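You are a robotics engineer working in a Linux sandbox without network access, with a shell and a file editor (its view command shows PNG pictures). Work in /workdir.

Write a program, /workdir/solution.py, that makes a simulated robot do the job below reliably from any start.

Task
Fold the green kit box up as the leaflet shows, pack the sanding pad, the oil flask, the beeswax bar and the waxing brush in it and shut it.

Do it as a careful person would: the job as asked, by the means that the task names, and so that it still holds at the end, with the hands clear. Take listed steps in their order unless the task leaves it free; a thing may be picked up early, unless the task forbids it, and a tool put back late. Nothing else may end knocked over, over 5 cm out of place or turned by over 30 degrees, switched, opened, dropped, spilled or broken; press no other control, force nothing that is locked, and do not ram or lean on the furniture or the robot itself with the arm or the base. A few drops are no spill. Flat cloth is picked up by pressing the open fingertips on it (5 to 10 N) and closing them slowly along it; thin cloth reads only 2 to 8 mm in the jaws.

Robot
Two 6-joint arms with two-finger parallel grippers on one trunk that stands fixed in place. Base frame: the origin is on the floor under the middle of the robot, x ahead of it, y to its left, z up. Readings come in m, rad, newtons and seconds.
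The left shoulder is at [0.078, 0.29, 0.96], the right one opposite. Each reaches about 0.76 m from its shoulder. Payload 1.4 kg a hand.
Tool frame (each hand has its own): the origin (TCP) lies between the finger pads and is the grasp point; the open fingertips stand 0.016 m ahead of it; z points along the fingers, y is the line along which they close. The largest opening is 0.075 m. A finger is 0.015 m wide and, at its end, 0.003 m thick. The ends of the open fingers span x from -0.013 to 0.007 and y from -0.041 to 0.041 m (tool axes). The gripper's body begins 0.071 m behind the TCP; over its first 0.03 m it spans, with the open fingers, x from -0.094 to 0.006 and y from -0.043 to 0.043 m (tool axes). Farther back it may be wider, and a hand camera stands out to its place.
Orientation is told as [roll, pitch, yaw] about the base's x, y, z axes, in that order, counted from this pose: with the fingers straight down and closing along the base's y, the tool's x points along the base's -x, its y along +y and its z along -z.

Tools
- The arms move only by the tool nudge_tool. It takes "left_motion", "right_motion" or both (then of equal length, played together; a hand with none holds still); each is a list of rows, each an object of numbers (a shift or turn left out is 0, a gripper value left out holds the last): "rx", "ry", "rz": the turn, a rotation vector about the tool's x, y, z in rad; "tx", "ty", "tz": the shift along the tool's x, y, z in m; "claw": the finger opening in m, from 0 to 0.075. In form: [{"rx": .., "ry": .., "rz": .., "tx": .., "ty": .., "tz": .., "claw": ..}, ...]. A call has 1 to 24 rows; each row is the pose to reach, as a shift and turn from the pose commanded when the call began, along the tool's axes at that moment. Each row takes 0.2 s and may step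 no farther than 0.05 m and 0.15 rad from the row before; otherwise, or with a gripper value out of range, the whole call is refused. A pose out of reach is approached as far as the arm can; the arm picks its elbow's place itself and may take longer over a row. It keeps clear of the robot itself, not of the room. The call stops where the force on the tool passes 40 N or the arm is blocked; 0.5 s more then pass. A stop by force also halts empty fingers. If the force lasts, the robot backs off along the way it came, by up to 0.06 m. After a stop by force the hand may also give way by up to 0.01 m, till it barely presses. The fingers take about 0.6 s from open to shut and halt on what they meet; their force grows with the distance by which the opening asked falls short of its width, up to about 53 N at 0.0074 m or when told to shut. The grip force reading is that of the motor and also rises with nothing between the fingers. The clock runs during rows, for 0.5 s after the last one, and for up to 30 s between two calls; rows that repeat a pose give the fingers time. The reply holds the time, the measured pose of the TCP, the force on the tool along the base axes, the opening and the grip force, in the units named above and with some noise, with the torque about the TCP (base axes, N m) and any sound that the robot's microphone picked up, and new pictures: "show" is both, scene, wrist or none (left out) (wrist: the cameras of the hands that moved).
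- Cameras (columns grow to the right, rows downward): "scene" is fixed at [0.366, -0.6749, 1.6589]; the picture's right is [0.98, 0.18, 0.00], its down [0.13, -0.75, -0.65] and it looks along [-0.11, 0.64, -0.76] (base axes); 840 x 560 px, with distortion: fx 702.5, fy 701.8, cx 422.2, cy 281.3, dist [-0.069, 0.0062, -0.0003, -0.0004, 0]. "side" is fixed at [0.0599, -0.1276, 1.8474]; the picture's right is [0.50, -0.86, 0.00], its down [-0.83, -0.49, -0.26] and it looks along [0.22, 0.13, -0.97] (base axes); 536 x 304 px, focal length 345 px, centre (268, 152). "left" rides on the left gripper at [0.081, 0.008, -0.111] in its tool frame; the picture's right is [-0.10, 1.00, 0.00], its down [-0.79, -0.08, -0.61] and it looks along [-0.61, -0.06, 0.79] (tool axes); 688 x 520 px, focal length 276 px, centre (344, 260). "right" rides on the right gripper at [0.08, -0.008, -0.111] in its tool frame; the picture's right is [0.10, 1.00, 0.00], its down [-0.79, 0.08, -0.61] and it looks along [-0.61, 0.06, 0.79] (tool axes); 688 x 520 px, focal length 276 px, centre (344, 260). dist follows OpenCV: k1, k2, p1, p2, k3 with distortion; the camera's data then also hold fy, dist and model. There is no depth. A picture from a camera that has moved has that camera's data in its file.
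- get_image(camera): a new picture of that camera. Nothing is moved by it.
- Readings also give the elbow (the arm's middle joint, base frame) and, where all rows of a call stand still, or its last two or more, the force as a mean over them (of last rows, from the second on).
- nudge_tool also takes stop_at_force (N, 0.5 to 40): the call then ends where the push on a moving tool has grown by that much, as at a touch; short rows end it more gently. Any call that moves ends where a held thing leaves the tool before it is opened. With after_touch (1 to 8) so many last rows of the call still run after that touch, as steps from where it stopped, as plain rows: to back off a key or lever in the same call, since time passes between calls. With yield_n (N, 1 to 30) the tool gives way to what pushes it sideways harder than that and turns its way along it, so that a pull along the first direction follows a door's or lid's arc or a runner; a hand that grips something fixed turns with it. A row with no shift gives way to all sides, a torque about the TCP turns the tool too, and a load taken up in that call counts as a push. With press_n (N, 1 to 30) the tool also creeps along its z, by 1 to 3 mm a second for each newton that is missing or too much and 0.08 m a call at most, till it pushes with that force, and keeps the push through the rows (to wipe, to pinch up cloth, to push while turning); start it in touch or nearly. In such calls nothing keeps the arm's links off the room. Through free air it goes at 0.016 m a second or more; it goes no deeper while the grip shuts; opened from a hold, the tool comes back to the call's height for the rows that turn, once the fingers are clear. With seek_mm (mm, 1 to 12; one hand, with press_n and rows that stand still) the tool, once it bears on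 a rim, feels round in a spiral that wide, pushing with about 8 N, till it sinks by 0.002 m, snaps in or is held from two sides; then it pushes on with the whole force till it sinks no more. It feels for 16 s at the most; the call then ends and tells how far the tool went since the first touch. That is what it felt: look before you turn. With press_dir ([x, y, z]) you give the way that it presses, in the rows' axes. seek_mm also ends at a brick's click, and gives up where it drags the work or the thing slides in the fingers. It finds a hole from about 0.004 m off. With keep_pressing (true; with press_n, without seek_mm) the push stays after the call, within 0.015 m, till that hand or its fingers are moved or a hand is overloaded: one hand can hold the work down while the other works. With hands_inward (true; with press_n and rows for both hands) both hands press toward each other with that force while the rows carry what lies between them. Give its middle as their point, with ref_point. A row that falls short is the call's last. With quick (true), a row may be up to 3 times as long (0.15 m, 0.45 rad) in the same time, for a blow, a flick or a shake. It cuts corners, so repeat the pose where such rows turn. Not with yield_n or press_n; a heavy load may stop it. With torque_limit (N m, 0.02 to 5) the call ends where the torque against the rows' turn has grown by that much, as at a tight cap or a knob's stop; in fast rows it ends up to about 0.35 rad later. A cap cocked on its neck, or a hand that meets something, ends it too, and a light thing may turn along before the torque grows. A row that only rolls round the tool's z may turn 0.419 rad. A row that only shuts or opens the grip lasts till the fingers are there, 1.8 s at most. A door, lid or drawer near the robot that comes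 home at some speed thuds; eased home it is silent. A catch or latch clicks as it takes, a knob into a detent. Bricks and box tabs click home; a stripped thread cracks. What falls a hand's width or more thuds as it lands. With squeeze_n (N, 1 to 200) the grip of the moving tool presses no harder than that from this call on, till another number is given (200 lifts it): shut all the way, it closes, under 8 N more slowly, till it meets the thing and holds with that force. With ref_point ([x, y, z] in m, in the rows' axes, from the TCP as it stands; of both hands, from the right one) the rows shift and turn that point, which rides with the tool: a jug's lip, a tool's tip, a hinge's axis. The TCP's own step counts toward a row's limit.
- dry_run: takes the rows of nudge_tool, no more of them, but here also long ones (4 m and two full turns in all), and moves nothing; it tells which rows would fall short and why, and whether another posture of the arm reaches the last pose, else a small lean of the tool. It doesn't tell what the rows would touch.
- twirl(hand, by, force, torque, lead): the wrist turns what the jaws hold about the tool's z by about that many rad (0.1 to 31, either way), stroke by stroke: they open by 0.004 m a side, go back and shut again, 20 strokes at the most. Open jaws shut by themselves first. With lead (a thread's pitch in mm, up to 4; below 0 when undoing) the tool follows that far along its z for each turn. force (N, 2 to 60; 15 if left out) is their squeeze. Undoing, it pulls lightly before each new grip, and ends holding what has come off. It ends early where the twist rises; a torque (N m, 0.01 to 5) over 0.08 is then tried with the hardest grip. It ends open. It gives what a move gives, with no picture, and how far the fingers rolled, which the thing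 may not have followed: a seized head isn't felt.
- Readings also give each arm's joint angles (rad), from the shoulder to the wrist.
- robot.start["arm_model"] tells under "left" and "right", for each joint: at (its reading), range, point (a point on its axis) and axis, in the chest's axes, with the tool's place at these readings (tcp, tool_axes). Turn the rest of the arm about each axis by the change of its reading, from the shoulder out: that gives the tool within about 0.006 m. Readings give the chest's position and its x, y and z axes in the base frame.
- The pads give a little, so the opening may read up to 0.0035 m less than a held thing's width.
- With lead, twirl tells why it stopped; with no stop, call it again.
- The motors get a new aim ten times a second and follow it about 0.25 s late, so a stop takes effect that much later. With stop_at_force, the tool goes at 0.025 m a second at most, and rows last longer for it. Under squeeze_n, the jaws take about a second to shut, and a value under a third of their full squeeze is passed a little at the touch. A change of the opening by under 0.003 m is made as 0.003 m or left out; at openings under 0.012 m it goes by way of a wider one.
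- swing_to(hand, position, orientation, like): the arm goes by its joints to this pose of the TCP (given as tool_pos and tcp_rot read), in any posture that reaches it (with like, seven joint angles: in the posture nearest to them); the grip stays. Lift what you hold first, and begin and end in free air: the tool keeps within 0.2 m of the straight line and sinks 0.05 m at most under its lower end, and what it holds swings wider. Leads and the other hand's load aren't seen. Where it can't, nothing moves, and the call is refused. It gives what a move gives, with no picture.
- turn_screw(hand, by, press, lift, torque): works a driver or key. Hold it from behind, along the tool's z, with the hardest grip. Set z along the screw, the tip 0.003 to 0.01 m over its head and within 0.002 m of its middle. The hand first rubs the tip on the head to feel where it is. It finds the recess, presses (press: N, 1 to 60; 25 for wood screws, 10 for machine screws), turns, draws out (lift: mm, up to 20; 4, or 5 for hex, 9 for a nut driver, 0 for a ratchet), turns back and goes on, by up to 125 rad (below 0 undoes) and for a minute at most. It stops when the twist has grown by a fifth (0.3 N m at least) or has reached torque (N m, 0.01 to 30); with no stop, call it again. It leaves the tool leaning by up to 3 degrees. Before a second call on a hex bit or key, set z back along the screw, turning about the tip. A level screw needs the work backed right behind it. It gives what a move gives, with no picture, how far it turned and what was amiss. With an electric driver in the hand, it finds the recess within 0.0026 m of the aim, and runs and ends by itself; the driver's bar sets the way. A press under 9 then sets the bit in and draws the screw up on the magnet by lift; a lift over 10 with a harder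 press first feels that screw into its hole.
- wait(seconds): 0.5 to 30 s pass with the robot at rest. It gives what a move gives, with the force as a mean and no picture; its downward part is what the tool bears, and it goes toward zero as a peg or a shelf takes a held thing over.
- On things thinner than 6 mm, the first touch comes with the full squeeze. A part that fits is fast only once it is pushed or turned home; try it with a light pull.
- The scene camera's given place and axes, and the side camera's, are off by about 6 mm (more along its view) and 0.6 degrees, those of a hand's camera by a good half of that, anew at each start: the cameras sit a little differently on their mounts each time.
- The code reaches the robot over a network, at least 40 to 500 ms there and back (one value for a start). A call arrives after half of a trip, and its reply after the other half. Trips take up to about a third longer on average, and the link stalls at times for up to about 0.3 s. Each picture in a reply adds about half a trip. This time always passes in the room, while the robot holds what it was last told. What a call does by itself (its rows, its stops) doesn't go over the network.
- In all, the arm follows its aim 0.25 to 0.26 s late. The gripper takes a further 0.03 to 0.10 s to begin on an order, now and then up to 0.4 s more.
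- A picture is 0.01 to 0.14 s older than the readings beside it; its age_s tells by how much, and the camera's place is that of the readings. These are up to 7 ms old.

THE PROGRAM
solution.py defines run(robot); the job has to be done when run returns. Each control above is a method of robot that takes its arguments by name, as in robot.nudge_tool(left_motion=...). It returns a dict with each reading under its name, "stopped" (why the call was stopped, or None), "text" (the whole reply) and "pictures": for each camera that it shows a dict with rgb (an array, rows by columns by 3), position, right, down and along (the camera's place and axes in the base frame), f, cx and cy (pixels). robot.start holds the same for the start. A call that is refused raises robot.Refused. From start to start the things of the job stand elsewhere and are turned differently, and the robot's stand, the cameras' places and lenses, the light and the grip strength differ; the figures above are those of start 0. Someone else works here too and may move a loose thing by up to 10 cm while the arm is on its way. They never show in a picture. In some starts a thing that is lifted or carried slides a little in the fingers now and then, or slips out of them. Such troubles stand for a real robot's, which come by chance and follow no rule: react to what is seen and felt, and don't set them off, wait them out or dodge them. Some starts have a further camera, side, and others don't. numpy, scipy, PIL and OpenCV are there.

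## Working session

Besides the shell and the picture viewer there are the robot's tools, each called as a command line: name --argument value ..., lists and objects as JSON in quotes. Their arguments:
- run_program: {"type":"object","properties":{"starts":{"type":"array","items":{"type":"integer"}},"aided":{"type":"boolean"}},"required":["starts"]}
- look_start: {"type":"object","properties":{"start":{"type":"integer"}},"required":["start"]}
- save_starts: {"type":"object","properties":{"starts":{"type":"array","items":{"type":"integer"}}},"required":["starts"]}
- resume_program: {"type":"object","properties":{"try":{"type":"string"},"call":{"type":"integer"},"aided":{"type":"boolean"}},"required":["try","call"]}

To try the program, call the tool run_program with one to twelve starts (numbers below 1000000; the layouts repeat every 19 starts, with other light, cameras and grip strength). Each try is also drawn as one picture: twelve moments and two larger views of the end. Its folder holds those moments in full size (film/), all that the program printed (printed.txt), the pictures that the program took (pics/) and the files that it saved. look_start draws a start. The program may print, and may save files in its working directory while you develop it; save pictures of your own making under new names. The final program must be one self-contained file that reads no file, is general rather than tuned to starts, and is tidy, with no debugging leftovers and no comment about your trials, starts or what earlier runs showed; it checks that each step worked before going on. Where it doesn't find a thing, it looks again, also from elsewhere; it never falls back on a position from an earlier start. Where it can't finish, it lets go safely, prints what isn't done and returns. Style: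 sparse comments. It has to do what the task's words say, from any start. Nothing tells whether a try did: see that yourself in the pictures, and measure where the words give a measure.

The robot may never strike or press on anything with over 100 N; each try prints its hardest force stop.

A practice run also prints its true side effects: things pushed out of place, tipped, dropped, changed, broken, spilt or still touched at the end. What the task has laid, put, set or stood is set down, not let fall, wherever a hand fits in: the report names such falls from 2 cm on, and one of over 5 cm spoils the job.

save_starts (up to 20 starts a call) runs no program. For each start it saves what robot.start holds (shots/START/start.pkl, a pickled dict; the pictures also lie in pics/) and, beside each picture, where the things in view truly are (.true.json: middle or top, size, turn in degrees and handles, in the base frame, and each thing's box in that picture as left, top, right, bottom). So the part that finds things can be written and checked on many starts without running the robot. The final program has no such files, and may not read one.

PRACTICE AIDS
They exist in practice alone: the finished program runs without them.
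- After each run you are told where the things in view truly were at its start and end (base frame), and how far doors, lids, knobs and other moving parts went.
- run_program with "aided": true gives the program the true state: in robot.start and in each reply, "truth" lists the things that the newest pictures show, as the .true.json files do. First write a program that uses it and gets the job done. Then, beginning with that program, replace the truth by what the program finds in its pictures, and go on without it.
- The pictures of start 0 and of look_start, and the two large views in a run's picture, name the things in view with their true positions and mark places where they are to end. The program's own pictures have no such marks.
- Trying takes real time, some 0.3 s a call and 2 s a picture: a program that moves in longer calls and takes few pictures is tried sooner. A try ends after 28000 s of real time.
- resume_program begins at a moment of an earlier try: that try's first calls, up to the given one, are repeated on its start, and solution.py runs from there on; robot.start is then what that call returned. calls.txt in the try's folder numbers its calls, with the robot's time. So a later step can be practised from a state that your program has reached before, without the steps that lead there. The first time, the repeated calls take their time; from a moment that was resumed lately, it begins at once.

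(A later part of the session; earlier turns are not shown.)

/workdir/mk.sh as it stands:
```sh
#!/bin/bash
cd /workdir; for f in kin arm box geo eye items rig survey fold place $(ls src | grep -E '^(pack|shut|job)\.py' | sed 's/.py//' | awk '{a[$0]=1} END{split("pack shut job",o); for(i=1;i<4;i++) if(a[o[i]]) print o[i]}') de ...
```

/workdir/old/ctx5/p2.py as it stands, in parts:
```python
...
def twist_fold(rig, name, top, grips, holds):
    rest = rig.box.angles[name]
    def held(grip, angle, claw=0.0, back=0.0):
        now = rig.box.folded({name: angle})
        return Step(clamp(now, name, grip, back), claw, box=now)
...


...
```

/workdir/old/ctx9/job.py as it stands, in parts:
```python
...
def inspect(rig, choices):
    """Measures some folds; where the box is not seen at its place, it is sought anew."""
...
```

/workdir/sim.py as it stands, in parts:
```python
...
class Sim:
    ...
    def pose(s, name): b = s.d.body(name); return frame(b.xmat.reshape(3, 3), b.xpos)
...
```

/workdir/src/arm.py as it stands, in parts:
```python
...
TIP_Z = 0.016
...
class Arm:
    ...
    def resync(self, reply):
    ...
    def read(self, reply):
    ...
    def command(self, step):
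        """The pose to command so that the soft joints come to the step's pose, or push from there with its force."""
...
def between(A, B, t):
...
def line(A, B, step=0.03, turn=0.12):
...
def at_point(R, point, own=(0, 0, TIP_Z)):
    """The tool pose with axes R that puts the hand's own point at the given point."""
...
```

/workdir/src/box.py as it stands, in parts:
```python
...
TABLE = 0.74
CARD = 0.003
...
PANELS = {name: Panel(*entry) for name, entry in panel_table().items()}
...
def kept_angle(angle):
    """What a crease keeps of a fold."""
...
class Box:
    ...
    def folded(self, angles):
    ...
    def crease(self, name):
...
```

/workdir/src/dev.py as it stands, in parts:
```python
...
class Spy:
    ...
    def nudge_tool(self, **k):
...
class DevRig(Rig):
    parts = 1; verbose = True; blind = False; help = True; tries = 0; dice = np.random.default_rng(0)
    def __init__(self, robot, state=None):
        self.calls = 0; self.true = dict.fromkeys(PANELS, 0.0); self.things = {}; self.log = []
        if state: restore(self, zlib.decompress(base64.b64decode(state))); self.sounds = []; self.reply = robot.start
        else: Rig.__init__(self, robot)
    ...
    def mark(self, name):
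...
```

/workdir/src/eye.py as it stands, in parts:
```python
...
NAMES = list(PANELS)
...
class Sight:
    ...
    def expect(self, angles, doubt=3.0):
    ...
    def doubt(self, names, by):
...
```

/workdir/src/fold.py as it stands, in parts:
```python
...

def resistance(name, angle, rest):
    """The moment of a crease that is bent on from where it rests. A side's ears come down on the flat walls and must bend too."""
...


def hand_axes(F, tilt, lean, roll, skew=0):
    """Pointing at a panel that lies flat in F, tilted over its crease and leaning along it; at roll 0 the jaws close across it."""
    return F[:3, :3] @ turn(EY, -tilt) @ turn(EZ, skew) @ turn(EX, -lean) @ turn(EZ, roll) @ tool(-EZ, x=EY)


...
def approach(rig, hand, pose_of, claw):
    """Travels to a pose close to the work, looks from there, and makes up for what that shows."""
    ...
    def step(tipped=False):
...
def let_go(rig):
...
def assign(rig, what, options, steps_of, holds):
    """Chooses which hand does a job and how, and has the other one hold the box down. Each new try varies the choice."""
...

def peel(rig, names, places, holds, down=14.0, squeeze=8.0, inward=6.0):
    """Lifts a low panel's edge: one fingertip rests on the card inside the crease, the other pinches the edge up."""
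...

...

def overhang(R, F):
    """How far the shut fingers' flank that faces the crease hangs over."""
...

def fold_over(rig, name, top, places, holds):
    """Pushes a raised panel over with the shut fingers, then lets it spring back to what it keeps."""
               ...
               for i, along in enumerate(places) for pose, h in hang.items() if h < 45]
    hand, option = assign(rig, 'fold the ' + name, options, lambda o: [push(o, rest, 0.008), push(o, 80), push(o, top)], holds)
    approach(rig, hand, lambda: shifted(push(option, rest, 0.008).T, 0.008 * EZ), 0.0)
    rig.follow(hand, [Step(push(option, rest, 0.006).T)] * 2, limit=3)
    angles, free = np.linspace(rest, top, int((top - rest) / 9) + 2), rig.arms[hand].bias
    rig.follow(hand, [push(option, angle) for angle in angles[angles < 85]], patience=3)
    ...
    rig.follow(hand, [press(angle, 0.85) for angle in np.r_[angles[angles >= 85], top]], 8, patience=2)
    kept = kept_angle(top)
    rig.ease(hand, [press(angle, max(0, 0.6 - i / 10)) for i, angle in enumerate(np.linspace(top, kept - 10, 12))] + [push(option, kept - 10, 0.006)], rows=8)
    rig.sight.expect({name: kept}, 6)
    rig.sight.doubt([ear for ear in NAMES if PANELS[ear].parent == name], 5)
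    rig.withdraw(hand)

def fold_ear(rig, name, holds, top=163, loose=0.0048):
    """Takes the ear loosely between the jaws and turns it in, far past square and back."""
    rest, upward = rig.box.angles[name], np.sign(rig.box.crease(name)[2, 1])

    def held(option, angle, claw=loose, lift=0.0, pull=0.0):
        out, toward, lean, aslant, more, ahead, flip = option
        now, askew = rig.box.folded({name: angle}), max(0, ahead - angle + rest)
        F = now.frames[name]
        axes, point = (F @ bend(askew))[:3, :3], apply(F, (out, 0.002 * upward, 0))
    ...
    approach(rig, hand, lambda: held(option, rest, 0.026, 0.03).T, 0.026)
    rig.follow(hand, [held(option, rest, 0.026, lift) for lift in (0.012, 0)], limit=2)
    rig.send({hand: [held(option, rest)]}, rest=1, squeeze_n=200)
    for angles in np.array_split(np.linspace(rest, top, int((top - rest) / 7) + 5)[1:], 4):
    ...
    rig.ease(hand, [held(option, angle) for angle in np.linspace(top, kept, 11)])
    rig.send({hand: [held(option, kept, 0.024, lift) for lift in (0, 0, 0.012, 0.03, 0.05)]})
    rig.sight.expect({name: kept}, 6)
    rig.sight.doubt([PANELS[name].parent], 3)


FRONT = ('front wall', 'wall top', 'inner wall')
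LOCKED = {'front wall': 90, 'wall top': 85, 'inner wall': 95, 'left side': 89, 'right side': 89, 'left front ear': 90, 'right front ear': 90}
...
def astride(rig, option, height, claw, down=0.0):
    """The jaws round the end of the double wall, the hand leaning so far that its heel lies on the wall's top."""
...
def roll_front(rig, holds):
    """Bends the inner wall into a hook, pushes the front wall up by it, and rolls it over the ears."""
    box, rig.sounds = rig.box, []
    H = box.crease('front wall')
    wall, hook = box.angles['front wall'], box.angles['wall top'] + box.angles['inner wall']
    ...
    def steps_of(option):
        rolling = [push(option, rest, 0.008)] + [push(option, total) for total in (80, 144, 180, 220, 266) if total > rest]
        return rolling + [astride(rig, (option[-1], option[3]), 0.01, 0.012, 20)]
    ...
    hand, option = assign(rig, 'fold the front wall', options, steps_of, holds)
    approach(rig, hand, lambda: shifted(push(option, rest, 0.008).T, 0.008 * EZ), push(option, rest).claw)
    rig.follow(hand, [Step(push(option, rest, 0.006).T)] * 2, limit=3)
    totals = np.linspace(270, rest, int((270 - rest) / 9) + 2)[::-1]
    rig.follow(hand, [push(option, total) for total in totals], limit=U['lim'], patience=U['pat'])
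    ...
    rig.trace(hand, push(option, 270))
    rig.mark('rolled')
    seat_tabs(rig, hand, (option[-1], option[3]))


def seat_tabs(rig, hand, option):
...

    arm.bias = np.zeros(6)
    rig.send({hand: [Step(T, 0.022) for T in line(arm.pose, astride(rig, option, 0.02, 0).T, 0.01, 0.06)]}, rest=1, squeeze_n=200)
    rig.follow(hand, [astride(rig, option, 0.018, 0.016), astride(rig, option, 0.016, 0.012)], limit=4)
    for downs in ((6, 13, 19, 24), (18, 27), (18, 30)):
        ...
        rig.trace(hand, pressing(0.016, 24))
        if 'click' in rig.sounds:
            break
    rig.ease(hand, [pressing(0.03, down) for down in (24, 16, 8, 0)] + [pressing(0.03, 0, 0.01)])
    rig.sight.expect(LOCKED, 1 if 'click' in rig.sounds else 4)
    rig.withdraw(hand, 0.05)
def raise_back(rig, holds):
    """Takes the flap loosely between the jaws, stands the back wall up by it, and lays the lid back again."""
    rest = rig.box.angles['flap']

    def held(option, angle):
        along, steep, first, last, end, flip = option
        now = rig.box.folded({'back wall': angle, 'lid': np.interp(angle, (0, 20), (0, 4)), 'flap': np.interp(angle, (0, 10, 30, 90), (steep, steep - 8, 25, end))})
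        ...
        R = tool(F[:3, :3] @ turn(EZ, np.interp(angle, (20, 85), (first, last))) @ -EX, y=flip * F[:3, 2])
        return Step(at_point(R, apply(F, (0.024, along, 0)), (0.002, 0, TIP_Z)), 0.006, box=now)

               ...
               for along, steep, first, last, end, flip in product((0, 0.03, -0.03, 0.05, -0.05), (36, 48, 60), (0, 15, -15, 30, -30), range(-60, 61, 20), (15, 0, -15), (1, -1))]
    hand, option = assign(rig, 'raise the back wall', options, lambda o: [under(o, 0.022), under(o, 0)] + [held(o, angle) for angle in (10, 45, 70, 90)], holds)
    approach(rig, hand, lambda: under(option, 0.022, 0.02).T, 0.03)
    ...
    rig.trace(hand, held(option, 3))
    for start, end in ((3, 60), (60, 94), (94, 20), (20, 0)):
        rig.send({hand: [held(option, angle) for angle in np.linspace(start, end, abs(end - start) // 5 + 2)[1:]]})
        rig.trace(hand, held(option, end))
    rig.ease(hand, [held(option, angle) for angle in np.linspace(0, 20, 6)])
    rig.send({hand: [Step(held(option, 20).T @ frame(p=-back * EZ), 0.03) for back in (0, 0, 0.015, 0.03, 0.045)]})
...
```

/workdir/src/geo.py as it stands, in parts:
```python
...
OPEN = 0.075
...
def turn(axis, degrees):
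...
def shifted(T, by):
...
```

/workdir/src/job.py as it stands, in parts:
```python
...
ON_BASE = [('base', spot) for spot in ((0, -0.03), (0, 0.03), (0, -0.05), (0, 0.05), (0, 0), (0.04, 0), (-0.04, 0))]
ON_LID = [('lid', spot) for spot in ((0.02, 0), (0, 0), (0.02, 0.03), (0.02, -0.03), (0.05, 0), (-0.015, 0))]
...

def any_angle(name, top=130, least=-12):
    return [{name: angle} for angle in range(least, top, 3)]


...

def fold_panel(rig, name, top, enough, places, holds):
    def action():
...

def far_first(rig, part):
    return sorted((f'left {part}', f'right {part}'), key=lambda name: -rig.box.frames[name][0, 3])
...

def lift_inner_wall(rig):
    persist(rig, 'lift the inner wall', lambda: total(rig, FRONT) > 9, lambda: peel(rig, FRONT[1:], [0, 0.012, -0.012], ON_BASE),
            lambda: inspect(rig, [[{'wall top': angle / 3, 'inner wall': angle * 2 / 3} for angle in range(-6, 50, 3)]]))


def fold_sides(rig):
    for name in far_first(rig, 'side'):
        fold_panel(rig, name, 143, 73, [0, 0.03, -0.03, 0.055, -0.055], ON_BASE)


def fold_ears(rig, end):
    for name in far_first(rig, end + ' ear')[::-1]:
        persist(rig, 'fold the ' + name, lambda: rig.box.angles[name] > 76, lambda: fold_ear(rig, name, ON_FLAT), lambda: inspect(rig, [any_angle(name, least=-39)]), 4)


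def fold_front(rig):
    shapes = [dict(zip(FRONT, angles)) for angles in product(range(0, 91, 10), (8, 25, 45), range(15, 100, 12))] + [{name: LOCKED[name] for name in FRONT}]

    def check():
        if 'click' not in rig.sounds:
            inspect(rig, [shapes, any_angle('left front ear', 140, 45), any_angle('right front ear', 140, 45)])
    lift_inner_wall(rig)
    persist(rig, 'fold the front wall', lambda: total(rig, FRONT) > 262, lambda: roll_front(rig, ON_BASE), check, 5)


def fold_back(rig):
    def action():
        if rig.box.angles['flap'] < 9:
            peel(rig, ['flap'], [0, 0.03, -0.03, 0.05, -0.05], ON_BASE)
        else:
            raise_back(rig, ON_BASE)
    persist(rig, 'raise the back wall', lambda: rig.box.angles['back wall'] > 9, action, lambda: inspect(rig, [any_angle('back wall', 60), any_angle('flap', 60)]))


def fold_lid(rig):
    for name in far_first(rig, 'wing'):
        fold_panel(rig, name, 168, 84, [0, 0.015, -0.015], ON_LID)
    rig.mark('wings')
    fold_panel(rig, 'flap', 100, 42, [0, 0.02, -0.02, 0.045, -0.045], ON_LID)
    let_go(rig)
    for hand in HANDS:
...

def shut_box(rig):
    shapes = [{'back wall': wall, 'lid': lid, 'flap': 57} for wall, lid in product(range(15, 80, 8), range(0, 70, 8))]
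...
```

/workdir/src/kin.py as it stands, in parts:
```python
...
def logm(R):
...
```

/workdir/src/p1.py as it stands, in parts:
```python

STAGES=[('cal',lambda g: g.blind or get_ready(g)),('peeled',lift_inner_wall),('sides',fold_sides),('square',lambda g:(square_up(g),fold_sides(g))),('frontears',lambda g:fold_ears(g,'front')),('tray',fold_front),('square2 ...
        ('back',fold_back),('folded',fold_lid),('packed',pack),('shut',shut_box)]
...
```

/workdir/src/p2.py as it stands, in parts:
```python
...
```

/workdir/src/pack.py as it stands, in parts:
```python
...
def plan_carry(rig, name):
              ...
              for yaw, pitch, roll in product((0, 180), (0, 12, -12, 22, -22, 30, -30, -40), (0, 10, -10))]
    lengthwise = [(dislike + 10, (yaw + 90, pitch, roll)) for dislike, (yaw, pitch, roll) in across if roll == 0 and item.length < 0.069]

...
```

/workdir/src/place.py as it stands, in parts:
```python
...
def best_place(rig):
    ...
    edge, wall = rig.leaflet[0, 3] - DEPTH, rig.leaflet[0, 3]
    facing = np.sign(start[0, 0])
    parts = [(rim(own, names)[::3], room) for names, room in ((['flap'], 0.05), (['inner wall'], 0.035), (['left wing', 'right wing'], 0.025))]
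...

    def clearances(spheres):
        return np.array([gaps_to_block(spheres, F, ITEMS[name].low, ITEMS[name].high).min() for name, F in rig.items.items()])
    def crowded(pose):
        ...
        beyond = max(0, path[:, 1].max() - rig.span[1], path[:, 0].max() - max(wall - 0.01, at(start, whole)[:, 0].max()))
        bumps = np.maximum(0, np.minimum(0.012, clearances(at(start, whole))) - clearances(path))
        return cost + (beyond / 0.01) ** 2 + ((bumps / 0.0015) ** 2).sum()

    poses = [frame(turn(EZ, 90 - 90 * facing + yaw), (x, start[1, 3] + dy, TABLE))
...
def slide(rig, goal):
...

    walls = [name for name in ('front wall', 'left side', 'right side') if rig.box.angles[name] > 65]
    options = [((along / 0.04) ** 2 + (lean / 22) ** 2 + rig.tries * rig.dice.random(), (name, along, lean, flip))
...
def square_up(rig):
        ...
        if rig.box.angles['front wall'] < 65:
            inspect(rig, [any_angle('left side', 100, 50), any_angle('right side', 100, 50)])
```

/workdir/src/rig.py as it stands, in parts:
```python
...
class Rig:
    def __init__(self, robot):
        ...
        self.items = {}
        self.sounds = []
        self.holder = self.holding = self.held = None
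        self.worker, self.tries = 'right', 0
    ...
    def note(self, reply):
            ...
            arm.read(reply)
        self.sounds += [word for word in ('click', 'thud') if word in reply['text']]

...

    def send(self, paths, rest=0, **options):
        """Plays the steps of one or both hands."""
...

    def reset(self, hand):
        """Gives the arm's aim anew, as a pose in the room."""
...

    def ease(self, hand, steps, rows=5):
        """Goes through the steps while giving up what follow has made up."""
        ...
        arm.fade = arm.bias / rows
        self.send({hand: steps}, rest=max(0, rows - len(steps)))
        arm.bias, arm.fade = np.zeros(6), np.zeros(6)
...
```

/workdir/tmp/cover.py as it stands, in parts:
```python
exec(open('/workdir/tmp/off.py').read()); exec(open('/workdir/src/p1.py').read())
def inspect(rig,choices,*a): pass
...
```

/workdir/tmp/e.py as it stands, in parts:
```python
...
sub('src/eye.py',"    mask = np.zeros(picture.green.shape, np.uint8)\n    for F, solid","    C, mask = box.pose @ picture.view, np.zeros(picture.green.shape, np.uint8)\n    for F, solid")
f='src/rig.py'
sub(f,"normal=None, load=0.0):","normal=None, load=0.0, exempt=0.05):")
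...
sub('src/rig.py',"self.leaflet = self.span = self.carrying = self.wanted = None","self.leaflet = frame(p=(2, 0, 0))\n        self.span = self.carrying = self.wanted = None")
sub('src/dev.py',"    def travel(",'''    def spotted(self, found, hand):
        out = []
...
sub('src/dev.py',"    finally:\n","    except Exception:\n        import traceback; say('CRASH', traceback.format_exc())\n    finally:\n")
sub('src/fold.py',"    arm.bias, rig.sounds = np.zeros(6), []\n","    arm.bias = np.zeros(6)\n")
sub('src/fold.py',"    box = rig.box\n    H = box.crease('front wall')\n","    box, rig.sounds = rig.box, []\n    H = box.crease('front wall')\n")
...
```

```bash
cd /workdir; cat > tmp/e1.py <<'EOF'
import sys; sys.path.insert(0,'tmp'); from ed import *
# ---- 1. send
sub('src/rig.py', """        self.sounds += [word for word in ('click', 'thud') if word in reply['text']]""", """        self.clicks += reply['text'].count('click')""")
sub('src/rig.py', "        self.sounds = []\n", "        self.clicks = 0\n")
cut('src/rig.py', "    def send(self", "    def reset(self", '''    def send(self, paths, rest=0, again=3, **options):
        """Plays the steps of one or both hands; after a harmless stop it takes them up again."""
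        rows, origins, first = [], [], {hand: self.arms[hand].cmd for hand in paths}
        last = first
        for i in range(max(map(len, paths.values())) + rest):
            steps = {hand: path[min(i, len(path) - 1)] for hand, path in paths.items()}
            goal = {hand: self.arms[hand].command(step) for hand, step in steps.items()}
            parts = max(len(line(last[hand], goal[hand], 0.048, 0.145)) for hand in paths)
            rows += [{hand: (between(last[hand], goal[hand], (j + 1) / parts), steps[hand].claw) for hand in paths} for j in range(parts)]
            last, origins = goal, origins + [i] * parts
        for k in range(0, len(rows), 24):
            motions = {hand + '_motion': self.arms[hand].rows([row[hand] for row in rows[k:k + 24]]) for hand in paths}
            try:
                reply = self.robot.nudge_tool(**motions, **options)
            except self.robot.Refused as why:
                for arm in self.arms.values():
                    arm.resync(self.reply)
                raise Setback(why)
            self.note(reply)
            if reply['stopped']:
                for arm in self.arms.values():
                    arm.resync(reply)
                stop = re.search(r'row (\\d+) \\((\\w+) hand\\): (the held thing left)?', reply['stopped'])
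                if not (again and stop and (stop[3] and not self.carrying or stop[2] == self.holder and again > 2)):
                    self.holder = None
                    raise Setback(reply['stopped'])
                if self.holder and self.holder not in paths:
                    self.send({self.holder: [self.holding]}, again=0)
                done = origins[min(k + int(stop[1]), len(rows)) - 1]
                return self.send({hand: path[done:] or path[-1:] for hand, path in paths.items()}, max(rest, 1), again - 1, **options)
            short = re.search(r'(\\w+) hand out of reach.*?row (\\d+).*?short by ([\\d.]+) m and ([\\d.]+) rad', reply['text'])
            if short:
                end, by = k + int(short[2]) - 1, float(short[3]) + 0.2 * float(short[4])
                for hand in paths:
                    A, B = rows[end - 1][hand][0] if end else first[hand], rows[end][hand][0]
                    whole = np.linalg.norm(B[:3, 3] - A[:3, 3]) + 0.2 * np.linalg.norm(logm(A[:3, :3].T @ B[:3, :3]))
                    self.arms[hand].cmd = between(B, A, min(1.0, by / (whole + 1e-9)) * (hand == short[1]))
                if by > 0.03 or not again or short[1] == self.holder:
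                    raise Setback(f'the {short[1]} hand fell short of a pose')
                self.reset(short[1])
                left = {hand: path[origins[end] + 1:] for hand, path in paths.items() if path[origins[end] + 1:]}
                return left and self.send(left, rest, again - 1, **options)
        for hand in paths:
            if np.linalg.norm(tip_of(self.arms[hand].pose) - tip_of(self.arms[hand].goal)) > 0.04:
                raise Setback(f'the {hand} hand did not go where it was told')

''')
sub('src/dev.py', "self.sounds = []; ", "self.clicks = 0; ")

# ---- 8. peel
cut('src/fold.py', "def peel(", "def overhang(", '''def peel(rig, names, places, holds, squeeze=8.0):
    """Lifts a low panel's edge: one fingertip rests on the card inside the crease, the other pinches the edge up."""
    length = sum(PANELS[name].length for name in names)
    rest = sum(rig.box.angles[name] for name in names)

    def grip(option, angle, inside=min(0.016, 0.069 - length), pin=None):
        along, lean, roll, _ = option
        H = rig.box.crease(names[0])
        span = np.array([inside + length * np.cos(rad(angle)) + 0.005 * (angle == 0), length * np.sin(rad(angle))])
        R = hand_axes(H, deg(np.arctan2(span[1], span[0])) - 3, lean, roll)
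        width = min(OPEN, np.linalg.norm(span))
        own = np.array([0.007 if R[2, 0] < -0.02 else -0.003, np.sign(-R[:, 1] @ H[:3, 0]) * width / 2, TIP_Z])
        pin = apply(H, (-inside, along, CARD / 2)) if pin is None else pin
        point = own * [1, np.interp(angle, (0, 6), (0.3, 1)), 1] + R[2] * span[1]
        push = -EZ * np.interp(angle, (25, 45), (14, 11.5)) - H[:3, 0] * np.interp(angle, (0, 50), (6, 4.8))
        return Step(at_point(R, pin, own), width, push, point, rig.box.folded({name: (rest + angle) / len(names) for name in names})), own

    options = [(i * 0.2 + (lean / 15) ** 2 + ((50 - top) / 12) ** 2, (along, lean, roll, top))
               for (i, along), lean, roll, top in product(enumerate(places), (0, 8, -8, 15, -15, 22, -22, 29, -29, 38, -38), (0, 180), (50, 43, 36, 29))]
    hand, option = assign(rig, 'lift the ' + names[-1], options, lambda o: [grip(o, angle)[0] for angle in (0, o[-1])], holds)
    arm, top = rig.arms[hand], option[-1]
    approach(rig, hand, lambda: shifted(grip(option, 0)[0].T, (0.012 + length * np.sin(rad(rest))) * EZ), grip(option, 0)[0].claw)
    start, own = grip(option, 0)
    rig.follow(hand, [Step(shifted(start.T, z * EZ)) for z in (0.005, 0.003)], limit=3)
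    rig.send({hand: [Step(start.T, None, -down * EZ, start.point) for down in (2, 5.5, 10, 14)] + [start]}, rest=1)
    rig.trace(hand, start)
    rig.send({hand: [Step(start.T, 0.0, start.push, start.point)]}, squeeze_n=squeeze)
    rig.trace(hand, start)
    pin = apply(arm.pose, own * [1, arm.width / start.claw, 1])
    pin[2] = TABLE + CARD
    inside = max(0.0, arm.width - length + 0.002)
    for angles in np.array_split(np.linspace(0, top, top // 3)[1:], 2):
        steps = [grip(option, angle, inside, pin)[0] for angle in angles]
        rig.send({hand: [Step(step.T, None, step.push, step.point) for step in steps]})
        rig.trace(hand, steps[-1])
        if arm.width < length - 0.012:
            break
    last = steps[-1]
    rig.send({hand: [Step(last.T, OPEN, -8 * EZ, own)] * 2}, squeeze_n=200)
    rig.ease(hand, [Step(last.T, None, -4 * EZ, own), Step(last.T), Step(shifted(last.T, 0.015 * EZ))])
    rig.sight.expect({names[-1]: kept_angle(rest + angles[-1] - 4)}, 6)


''')
sub('src/fold.py', "def hand_axes(F, tilt, lean, roll, skew=0):", "def hand_axes(F, tilt, lean, roll):")
sub('src/fold.py', "turn(EY, -tilt) @ turn(EZ, skew) @ turn(EX, -lean)", "turn(EY, -tilt) @ turn(EX, -lean)")

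# ---- 2. fold_over
sub('src/fold.py', "[push(o, rest, 0.008), push(o, 80), push(o, top)]", "[push(o, rest, 0.011), push(o, 80), push(o, top)]")
sub('src/fold.py', """    approach(rig, hand, lambda: shifted(push(option, rest, 0.008).T, 0.008 * EZ), 0.0)
    rig.follow(hand, [Step(push(option, rest, 0.006).T)] * 2, limit=3)
    angles, free""", """    approach(rig, hand, lambda: shifted(push(option, rest, 0.011).T, 0.008 * EZ), 0.0)
    rig.follow(hand, [Step(push(option, rest, back).T) for back in (0.01, 0.008, 0.003)], limit=3)
    angles, free""")
sub('src/fold.py', """    rig.sight.expect({name: kept}, 6)
    rig.sight.doubt([ear for ear in NAMES if PANELS[ear].parent == name], 5)
""", """    rig.sight.expect({name: kept, **dict.fromkeys(ears_of(name), -10)}, 6)
""")
sub('src/fold.py', "    kept = kept_angle(top)\n", "    kept = kept_angle(min(top, 150) if ears_of(name) else top)\n")
sub('src/fold.py', "def resistance(", """def ears_of(name):
    return [ear for ear in NAMES if PANELS[ear].parent == name and ear.endswith('ear')]


def resistance(""")

# ---- 5. fold_ear
sub('src/fold.py', """    rest, upward = rig.box.angles[name], np.sign(rig.box.crease(name)[2, 1])

    def held(option, angle, claw=loose, lift=0.0, pull=0.0):
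        out, toward, lean, aslant, more, ahead, flip = option
        now, askew = rig.box.folded({name: angle}), max(0, ahead - angle + rest)
""", """    rest, upward, side = rig.box.angles[name], np.sign(rig.box.crease(name)[2, 1]), PANELS[name].parent

    def held(option, angle, claw=loose, lift=0.0, pull=0.0, upright=0.0):
        out, toward, lean, aslant, more, ahead, flip = option
        now, askew = rig.box.folded({name: angle, side: rig.box.angles[side] + upright}), max(0, ahead - angle + rest)
""")
sub('src/fold.py', """    rig.follow(hand, [held(option, rest, 0.026, lift) for lift in (0.012, 0)], limit=2)
""", """    rest = rig.box.angles[name]
    rig.follow(hand, [held(option, rest, 0.026, lift) for lift in (0.012, 0)], limit=2)
""")
sub('src/fold.py', """    rig.send({hand: [held(option, kept, 0.024, lift) for lift in (0, 0, 0.012, 0.03, 0.05)]})
    rig.sight.expect({name: kept}, 6)
    rig.sight.doubt([PANELS[name].parent], 3)
""", """    lacking = np.clip(93 - rig.box.angles[side], 0, 11)
    if lacking > 6:
        rig.send({hand: [held(option, kept, 0.0, upright=lacking * part) for part in (0, 0, 0.4, 0.8, 1, 1, 0.6, 0.3)]}, squeeze_n=20)
        rig.trace(hand, held(option, kept))
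    rig.send({hand: [held(option, kept, 0.024, lift, upright=0.3 * lacking) for lift in (0, 0, 0, 0.012, 0.03, 0.05)]}, squeeze_n=200)
    rig.sight.expect({name: kept}, 6)
    rig.sight.doubt([side], 3)
""")

# ---- 6. roll_front
sub('src/fold.py', "    box, rig.sounds = rig.box, []\n", "    box, rig.clicks = rig.box, 0\n")
sub('src/fold.py', "rolling = [push(option, rest, 0.008)]", "rolling = [push(option, rest, 0.015)]")
sub('src/fold.py', """    approach(rig, hand, lambda: shifted(push(option, rest, 0.008).T, 0.008 * EZ), push(option, rest).claw)
    rig.follow(hand, [Step(push(option, rest, 0.006).T)] * 2, limit=3)
""", """    approach(rig, hand, lambda: shifted(push(option, rest, 0.015).T, 0.008 * EZ), push(option, rest).claw)
    rig.follow(hand, [Step(push(option, rest, back).T) for back in (0.014, 0.012, 0.006)], limit=3)
""")
sub('src/fold.py', """    rig.mark('rolled')
""", """    rig.mark('rolled')
    if not 0.005 < rig.arms[hand].width < 0.02:
        raise Setback('the front wall has not come between the jaws')
""")
sub('src/fold.py', """    arm.bias = np.zeros(6)
    rig.send({hand: [Step(T, 0.022) for T in line(arm.pose, astride(rig, option, 0.02, 0).T, 0.01, 0.06)]}, rest=1, squeeze_n=200)
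""", """    rig.ease(hand, [Step(arm.pose, 0.022)], rows=3, squeeze_n=200)
    rig.send({hand: [Step(T) for T in line(arm.goal, astride(rig, option, 0.02, 0).T, 0.01, 0.06)]}, rest=1)
""")
sub('src/fold.py', "if 'click' in rig.sounds:", "if rig.clicks > 1:")
sub('src/fold.py', "1 if 'click' in rig.sounds else 4", "1 if rig.clicks > 1 else 4")
sub('src/rig.py', "def ease(self, hand, steps, rows=5):", "def ease(self, hand, steps, rows=5, **options):")
sub('src/rig.py', "self.send({hand: steps}, rest=max(0, rows - len(steps)))", "self.send({hand: steps}, max(0, rows - len(steps)), **options)")

# ---- 7. raise_back
sub('src/fold.py', '''    """Takes the flap loosely between the jaws, stands the back wall up by it, and lays the lid back again."""
    rest = rig.box.angles['flap']

    def held(option, angle):
        along, steep, first, last, end, flip = option''', '''    """Takes the flap between the jaws, stands the back wall up by it, and lays the lid back again."""
    rest = rig.box.angles['flap']

    def held(option, angle, claw=0.006, pull=0.0):
        along, steep, first, last, end, flip = option''')
sub('src/fold.py', "(0.002, 0, TIP_Z)), 0.006, box=now)", "(0.002, 0, TIP_Z)), claw, pull * now.frames['lid'][:3, 0], box=now)")
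sub('src/fold.py', "[held(o, angle) for angle in (10, 45, 70, 90)]", "[held(o, angle, pull=3) for angle in (10, 45, 70, 90)]")
cut('src/fold.py', "    for start, end in ((3, 60)", "    rig.ease(hand, [held(option, angle) for angle in np.linspace(0, 20, 6)])", """    rig.sight.expect({'back wall': 40}, 10)
    for start, end, claw, pull in ((3, 20, 0.006, 0), (20, 60, 0.0, 3), (60, 90, 0.0, 3), (90, 20, 0.006, 0), (20, 0, 0.006, 0)):
        rig.send({hand: [held(option, angle, claw, pull) for angle in np.linspace(start, end, abs(end - start) // 5 + 2)[1:]]}, squeeze_n=200 if claw else 15)
        rig.trace(hand, held(option, end))
""")

# ---- 4. best_place
cut('src/place.py', "    facing = np.sign(start[0, 0])", "    def clearances", '''    facing, tray = np.sign(start[0, 0]), rig.box.angles['front wall'] > 45
    ends = ((['flap'], 0.05), (['left wing', 'right wing'], 0.025)) if tray else ((['inner wall'], 0.04),)
    parts = [(rim(own, names)[::3], room) for names, room in ends]
    whole = rim(own)[::2]
    near, far, least, behind, ahead = (0.375, 0.40, 0.125, 0.115, 0.18) if tray else (0.395, 0.42, 0.06, 0.085, 0.145)

    def at(pose, spheres):
        return np.c_[apply(pose, spheres[:, :3])[:, :2], spheres[:, 2:]]

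    def awkward(pose):
        x, y = pose[0, 3], pose[1, 3] * facing
        return ((deg(np.arcsin(pose[1, 0])) / 5) ** 2 + (max(0, near - x, x - far) / 0.016) ** 2 + (max(0, y - 0.15) / 0.04) ** 2 + max(0, least - y) / 0.012
                + (max(0, edge + behind - x) / 0.008) ** 2 + (max(0, x + ahead - wall) / 0.008) ** 2)

''')
sub('src/place.py', """        bumps = np.maximum(0, np.minimum(0.012, clearances(at(start, whole))) - clearances(path))
        return cost + (beyond / 0.01) ** 2 + ((bumps / 0.0015) ** 2).sum()
""", """        bumps = np.maximum(0, np.minimum(0.008, clearances(at(start, whole))) - clearances(path))
        return cost + (beyond / 0.01) ** 2 + ((bumps / 0.004) ** 2).sum()
""")
sub('src/place.py', """            inspect(rig, [any_angle('left side', 100, 50), any_angle('right side', 100, 50)])""",
"""            inspect(rig, [any_angle(name, 100, 50) for name in SIDES if rig.box.angles[name] > 50])""")
sub('src/place.py', "for name in ('front wall', 'left side', 'right side') if", "for name in ('front wall', *SIDES) if")
sub('src/fold.py', "FRONT = (", "SIDES = ('left side', 'right side')\nFRONT = (")

# ---- 3. sequence
cut('src/job.py', "def fold_panel(", "def far_first", '''def lift_panel(rig, name, places, holds):
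    persist(rig, 'lift the ' + name, lambda: rig.box.angles[name] > (14 if rig.tries < 2 else 9), lambda: peel(rig, [name], places, holds),
            lambda: inspect(rig, [any_angle(name, 60)]))


def fold_panel(rig, name, top, enough, places, holds):
    def action():
        if rig.box.angles[name] < 9:
            peel(rig, [name], places, holds)
        else:
            fold_over(rig, name, top + 3 * rig.tries, places, holds)

    def check():
        inspect(rig, [any_angle(name)] + [any_angle(ear, 12, -39) for ear in ears_of(name)])
    lift_panel(rig, name, places, holds)
    persist(rig, 'fold the ' + name, lambda: rig.box.angles[name] > enough - 2 * max(0, rig.tries - 1), action, check)


''')
cut('src/job.py', "def lift_inner_wall(", "def shut_box", '''def lift_inner_wall(rig):
    persist(rig, 'lift the inner wall', lambda: total(rig, FRONT) > (13 if rig.tries < 2 else 9), lambda: peel(rig, FRONT[1:], [0, 0.012, -0.012], ON_BASE),
            lambda: inspect(rig, [[{'wall top': angle / 3, 'inner wall': angle * 2 / 3} for angle in range(-6, 70, 3)]]))


def fold_sides(rig):
    names = far_first(rig, 'side')[::1 if rig.box.pose[0, 3] < 0.42 else -1]
    for name in names + names:
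        fold_panel(rig, name, 153, 80, [0, 0.03, -0.03, 0.055, -0.055], ON_BASE)
        square_up(rig)


def fold_ears(rig, end):
    for name in far_first(rig, end + ' ear')[::-1]:
        persist(rig, 'fold the ' + name, lambda: rig.box.angles[name] > 76, lambda: fold_ear(rig, name, ON_FLAT), lambda: inspect(rig, [any_angle(name, least=-39)]), 4)


def fold_front(rig):
    shapes = [dict(zip(FRONT, angles)) for angles in product(range(0, 91, 10), (8, 25, 45), range(15, 100, 12))] + [{name: LOCKED[name] for name in FRONT}]

    def check():
        if rig.clicks < 2:
            inspect(rig, [shapes] + [any_angle(name, 140, 45) for name in ('left front ear', 'right front ear', *SIDES)])
    lift_inner_wall(rig)
    persist(rig, 'fold the front wall', lambda: total(rig, FRONT) > 262, lambda: roll_front(rig, ON_BASE), check, 5)


def fold_back(rig):
    for name in far_first(rig, 'wing'):
        lift_panel(rig, name, WING_PLACES, ON_FLAT[::-1])
    lift_panel(rig, 'flap', FLAP_PLACES, ON_BASE)
    persist(rig, 'raise the back wall', lambda: rig.box.angles['back wall'] > 9, lambda: raise_back(rig, ON_BASE),
            lambda: inspect(rig, [any_angle('back wall', 60), any_angle('flap', 60)]))


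def fold_lid(rig):
    for name in far_first(rig, 'wing'):
        fold_panel(rig, name, 168, 84, WING_PLACES, ON_LID)
    rig.mark('wings')
    fold_panel(rig, 'flap', 100, 42, FLAP_PLACES, ON_LID)
    let_go(rig)
    for hand in HANDS:
        rig.travel(hand, home_pose(hand))
    inspect(rig, [any_angle('back wall', 60)])


''')
sub('src/job.py', "ON_FLAT[::-1]", "ON_BASE")
sub('src/job.py', "\n\ndef any_angle", "WING_PLACES = (0, 0.015, -0.015)\nFLAP_PLACES = (0, 0.025, -0.025, 0.048, -0.048)\n\n\ndef any_angle")
sub('src/job.py', "ON_BASE\n\nWING", "ON_BASE\nWING") if "ON_BASE\n\nWING" in open('src/job.py').read() else None
sub('src/p1.py', "('square',lambda g:(square_up(g),fold_sides(g))),", "")
# ---- 9. pack
sub('src/pack.py', "lengthwise = [(dislike + 10, (yaw + 90, pitch, roll)) for dislike, (yaw, pitch, roll) in across if roll == 0 and item.length < 0.069]",
    "lengthwise = [(10 + (pitch / 25) ** 2 + rig.tries * rig.dice.random(), (yaw, pitch, 0))\n                  for yaw, pitch in product((90, 270), (0, 15, -15, 30, -30, 40, -40, -50, -60)) if item.length < 0.069]")
EOF
python3 tmp/e1.py && echo "def play(g): stages(g,'cal','shut')" > src/p2.py && ./mk.sh p1 && cat tmp/cov.sh && cat tmp/off.py | head -70; sed -n 1,22p src/job.py
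```

```text
#!/bin/bash
cd /workdir/tmp; export OMP_NUM_THREADS=1 OPENBLAS_NUM_THREADS=1; r=$1; shift
echo ${@:-0 1 2 3 4 5 6 7 8 9 10 11 12 13 14 15 16 17 18} | xargs -n1 -P2 python3 cover.py $r 2>&1 | sort -n -s
# offline: load a checkpoint
import sys,glob,os; os.chdir('/workdir/tmp')
for f in 'kin arm box geo eye items rig survey fold place pack shut job dev'.split():
    if os.path.exists(f'/workdir/src/{f}.py'): exec(compile(open(f'/workdir/src/{f}.py').read(), f, 'exec'))
def ck(run,mark):
    g=DevRig.__new__(DevRig); restore(g, zlib.decompress(base64.b64decode(open(glob.glob(f'/workdir/runs/{run}*/ck_{mark}_*.txt')[0]).read()))); return g
def why(g,hand,steps,rival=None):
    for s in steps:
        c,q=g.reach_cost(hand,s.T); r=g.room_cost(hand,s,q,rival); print(f'  reach {c:.1f} room {r:.1f}',deg(q).round(),{k:round(v*1000) for k,v in g.tight.items() if v<0})
class Ideal:
    """a robot that goes exactly where it's told"""
    class Refused(Exception): pass
    def __init__(s,g): s.g=g; s.w={h:g.arms[h].width for h in HANDS}; s.calls=0; s.rows=0
    def reply(s):
        r=dict(stopped=None,text='click',time=0)
        for h,a in s.g.arms.items():
            T=fk(h,a.aim); r.update({h+'_tool_pos':T[:3,3],h+'_tcp_rot':Rot.from_matrix(T[:3,:3]@DOWN.T).as_euler('xyz'),h+'_width':s.w[h],h+"_grip_force":0,h+"_joint angles":[0]*7,h+'_wrist_force':np.zeros(3)})
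        return r
    def nudge_tool(s,**k):
        s.calls+=1
        for h in HANDS:
            for w in k.get(h+'_motion') or []: s.w[h]=w.get('claw',s.w[h]) if k.get('squeeze_n',99)>20 else 0.035 if k['squeeze_n']==20 else s.w[h]; s.rows+=1
        return s.reply()
    def wait(s,**k): return s.reply()
    def swing_to(s,**k): return s.reply()
def dry(g):
    g.robot=Ideal(g); g.look=lambda *c:1.0; g.snap=lambda *c:None; g.mark=lambda n:None; g.sounds=[]; g.record=[]
def fresh(n):
    """a rig at a start, with the box found"""
    f=f'/workdir/tmp/fresh_{n}.pkl'
    if os.path.exists(f): return restore(DevRig.__new__(DevRig),open(f,'rb').read())
    class R: start=pickle.load(open(f'/workdir/shots/{n}/start.pkl','rb')); Refused=Exception
    g=DevRig(R)
    P=[g.sight.prepare(c,d) for c,d in R.start['pictures'].items()]
    find_box(g,P); g.leaflet=find_leaflet(g,P)
    import json
    for p in glob.glob(f'/workdir/shots/{n}/pics/*.true.json'):
        d=json.load(open(p)); g.seen(dict(text='',truth=d if isinstance(d,list) else d['things']))
    open(f,'wb').write(dump(g)); return g


# ---------------------------------------------------------------- the job
ON_BASE = [('base', spot) for spot in ((0, -0.03), (0, 0.03), (0, -0.05), (0, 0.05), (0, 0), (0.04, 0), (-0.04, 0))]
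ON_LID = [('lid', spot) for spot in ((0.02, 0), (0, 0), (0.02, 0.03), (0.02, -0.03), (0.05, 0), (-0.015, 0))]
ON_RIM = [('wall top', (0.0035, along)) for along in (0, 0.04, -0.04, 0.07, -0.07)]
ON_FLAT = [('lid', (0.09, 0)), ('lid', (0.04, 0))] + ON_BASE
WING_PLACES = (0, 0.015, -0.015)
FLAP_PLACES = (0, 0.025, -0.025, 0.048, -0.048)


def any_angle(name, top=130, least=-12):
    return [{name: angle} for angle in range(least, top, 3)]


def total(rig, names):
    return sum(rig.box.angles[name] for name in names)


def persist(rig, what, done, action, check, tries=6):
    """Repeats an action till the check shows that it has worked."""
    for rig.tries in range(tries):
```

```bash
cd /workdir; python3 - <<'EOF'
import sys; sys.path.insert(0,'tmp'); from ed import *
cut('src/job.py', "def fold_sides(", "def fold_ears", '''def fold_side(rig, name):
    fold_panel(rig, name, 153, 80, (0, 0.03, -0.03, 0.055, -0.055), ON_BASE)


def fold_sides(rig):
    names = far_first(rig, 'side')[::1 if rig.box.pose[0, 3] < 0.42 else -1]
    for name in names:
        fold_side(rig, name)
        square_up(rig)
    for name in names:
        fold_side(rig, name)


''')
sub('tmp/off.py', "text='click'", "text='click click'")
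sub('tmp/off.py', "g.sounds=[]", "g.clicks=0")
sub('tmp/off.py', "else 0.035 if k['squeeze_n']==20 else s.w[h]", "else 0.035 if k['squeeze_n']==20 else s.w[h]")
EOF
cat tmp/cover.py; cat tmp/b1.py; cat tmp/rl.py | head -60
```

```text
exec(open('/workdir/tmp/off.py').read()); exec(open('/workdir/src/p1.py').read())
def inspect(rig,choices,*a): pass
def find_items(rig,names): pass
def see_items(rig,hand,names): return {k:rig.items[k] for k in names}
def seek_box(rig): pass
import json
def truth(n):
    return {x['name']:x for f in glob.glob(f'/workdir/shots/{n}/pics/*.true.json') for x in json.load(open(f))['things']}
out=[]
def say(*a):
    s=' '.join(map(str,a)); log.write(s+'\n')
    m=re.match(r'([lr]) (.*?) \(.*cost (-?[\d.]+)',s)
    if m and 'carry' not in s: out.append(m[1].upper()+('^' if 'lift' in m[2] else '')+''.join(w[0] for w in m[2].split()[2:] or [m[2]])+(f':{float(m[3]):.0f}' if float(m[3])>7 else ''))
    if 'carry' in s and 'cost' in s: out.append(s[0].upper()+s.split()[3][:2]+('' if re.search(r'\[ *-?41\. +(23|-31)\.\]',s) else '*')+':%.0f'%float(s.split()[-1]))
    if 'GOAL' in s: out.append('G%s%s'%(a[1].round(),a[2]))
    if 'TRAVEL' in s: out.append('T'+s.split()[-1])
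    if 'SETBACK' in s: out.append('[SB]')
first,last=sys.argv[1].split('-')
for n in map(int,sys.argv[2:]):
    log=open(f'/workdir/tmp/cov_{n}.txt','w'); out.clear(); t=time.time()
    names=[a for a,_ in STAGES]
    g=fresh(n) if first=='peeled' else restore(DevRig.__new__(DevRig),open(f'/workdir/tmp/cov_{n}_{names[names.index(first)-1]}.pkl','rb').read())
    dry(g); g.verbose=False; g.blind=True; g.held_state=lambda:None; g.errors=lambda:''; g.reply=g.robot.reply()
    def mark(name):
        keep={k:g.__dict__.pop(k) for k in list(g.__dict__) if callable(g.__dict__[k])}
        open(f'/workdir/tmp/cov_{n}_{name}.pkl','wb').write(dump(g)); g.__dict__.update(keep)
    g.mark=mark; g.peek=lambda:None
    try:
        if first=='peeled':
            t_=truth(n); g.items={k:frame(turn(EZ,t_[k]['yaw']),(*t_[k]['centre'][:2],TABLE)) for k in ITEMS}; ys=np.r_[rim(g.box)[:,1],[F[1,3] for F in g.items.values()]]; g.span=ys.min(),ys.max()
            for h in HANDS: g.travel(h,home_pose(h))
        stages(g,first,last)
    except Trouble as e: out.append('!! '+str(e))
    print(n,f'{time.time()-t:.0f}s',' '.join(out),flush=True)
exec(open('/workdir/tmp/rl.py').read())
def f(n,seed,sides=(82,90),spread=.3,**U):
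    TUNE.update(U); r,g,d=setup(seed,sides,spread)
    rows=[]; tr=g.trace
    def trace(h,s_):
        tr(h,s_); t=g.true; e=max(t['left front ear'],t['right front ear']); F=-g.arms[h].load(g.arms[h].spring-g.arms[h].q)[2]
        rows.append((F,'/'.join(f'{t[k]:.0f}' for k in FRONT)+(f'e{e:.0f}' if e>94 else '')+(f'F{F:.0f}' if F>9 else '')))
    g.trace=trace; m=[]; g.mark=lambda n:m.append(len(rows))
    try: roll_front(g,ON_BASE)
    except Trouble as e: rows.append((0,'TROUBLE'))
    k=m[0] if m else len(rows)
    return f'{d} {"OK" if r.latched else "--"} maxF {max(x[0] for x in rows[:k]):.0f} '+' '.join(x[1] for x in rows[:k][::-4][::-1][-5:])+' > '+rows[-1][1]
batch([(t,f,0,i,U) for t,U in eval(sys.argv[1]).items() for i in range(int(sys.argv[2]))])
exec(open('/workdir/tmp/batch.py').read())
def most(k): return (0.89*k+14.4)/0.54
def setup(seed,sides=(82,90),spread=.3,zerr=0.0015):
    n=(12,9,14,5)[seed%4]
    R=np.random.default_rng(seed); s=R.uniform(1-spread,1+spread,3); sd=R.uniform(*sides,2)
    r=sim.Sim(n,seed=seed,strength=dict(zip(FRONT,s)))
    r.d.qpos[:7]=np.r_[R.uniform(.385,.405),R.uniform(.12,.15),.7415,1,0,0,0]
    for k in ITEMS: r.d.qpos[r.m.jnt_qposadr[r.m.body(k).jntadr[0]]+1]-=0.1
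    w=np.clip(0.45+1.2*(s[2]-s[1]),0.1,0.8)
    r.preset({'left side':most(sd[0]),'right side':most(sd[1]),'left front ear':155,'right front ear':155,'wall top':46*w,'inner wall':46*(1-w)}); g=DevRig(r); g.peek(); g.leaflet=frame(turn(EY,33),(sim.EDGE[n]+0.37,0.05,TABLE))
    for h in HANDS: g.travel(h,home_pose(h))
    g.arms['left'].x[15]+=R.normal(0,zerr)
    return r,g,f'{s.round(2).tolist()} {sd.round().tolist()}'
def contacts(r,only=('finger',)):
    import mujoco
    B=inv(r.pose('base')); out={}
    for i,c in enumerate(r.d.contact):
        a,b=r.m.geom(c.geom1).name,r.m.geom(c.geom2).name
        if 'table' in (a,b) or 'right f' in a+b and 'finger' in a+b and 'base' in a+b: continue
        f=np.zeros(6); mujoco.mj_contactForce(r.m,r.d,i,f)
        if f[0]>0.3: out.setdefault((a,b),[]).append((f[0],apply(B,c.pos)*1000))
    return '; '.join(f"{short(a) if 'finger' not in a else a[0]+a.split('finger')[1]}-{short(b) if 'finger' not in b else b[0]+b.split('finger')[1]} {sum(x[0] for x in v):.0f}N@{(sum(x[0]*x[1] for x in v)/sum(x[0] for x in v)).round().astype(int).tolist()}" for (a,b),v in out.items())
```

```bash
cd /workdir; python3 - <<'EOF'
import sys; sys.path.insert(0,'tmp'); from ed import *
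sub('tmp/off.py', "s.rows+=1\n", "s.rows+=1\n            if k.get('squeeze_n')==40 and k.get(h+'_motion'): s.w[h]=0.01\n")
EOF
time tmp/cov.sh peeled-shut 7 11 | cut -c1-400
```

```text
7 105s L^iw R^ls Rls G[378. 212.]-4.0 Ls L^rs Lrs Lrfe Llfe Lfw Lrbe Llbe R^lw R^rw R^f Rbw Rlw Rrw:7 Rf Rpa:3 Rfl:3 Lbr:0 Rba:3 Rl:8 Lt
11 62s L^iw L^rs Lrs G[440. 157.]4.0 Ls L^ls Lls Lrfe Llfe Lfw G[390. 187.]0.0 Ls Lrbe Llbe R^lw R^rw R^f Rbw Rlw Rrw Rf Rbr:2 Rfl:2 Rpa:3 Rba:5 Rl:8 Lt
real	1m46.466s
user	2m42.732s
sys	0m1.546s
```

```bash
cd /workdir; sed -i 's/blind = False; help = True/blind = False; help = False/' src/dev.py; ./mk.sh p1; (tmp/cov.sh peeled-shut 0 1 2 3 4 5 6 8 9 10 12 13 14 15 16 17 18 > tmp/cov_all.txt 2>&1 &)
```

```text
(no output)
```

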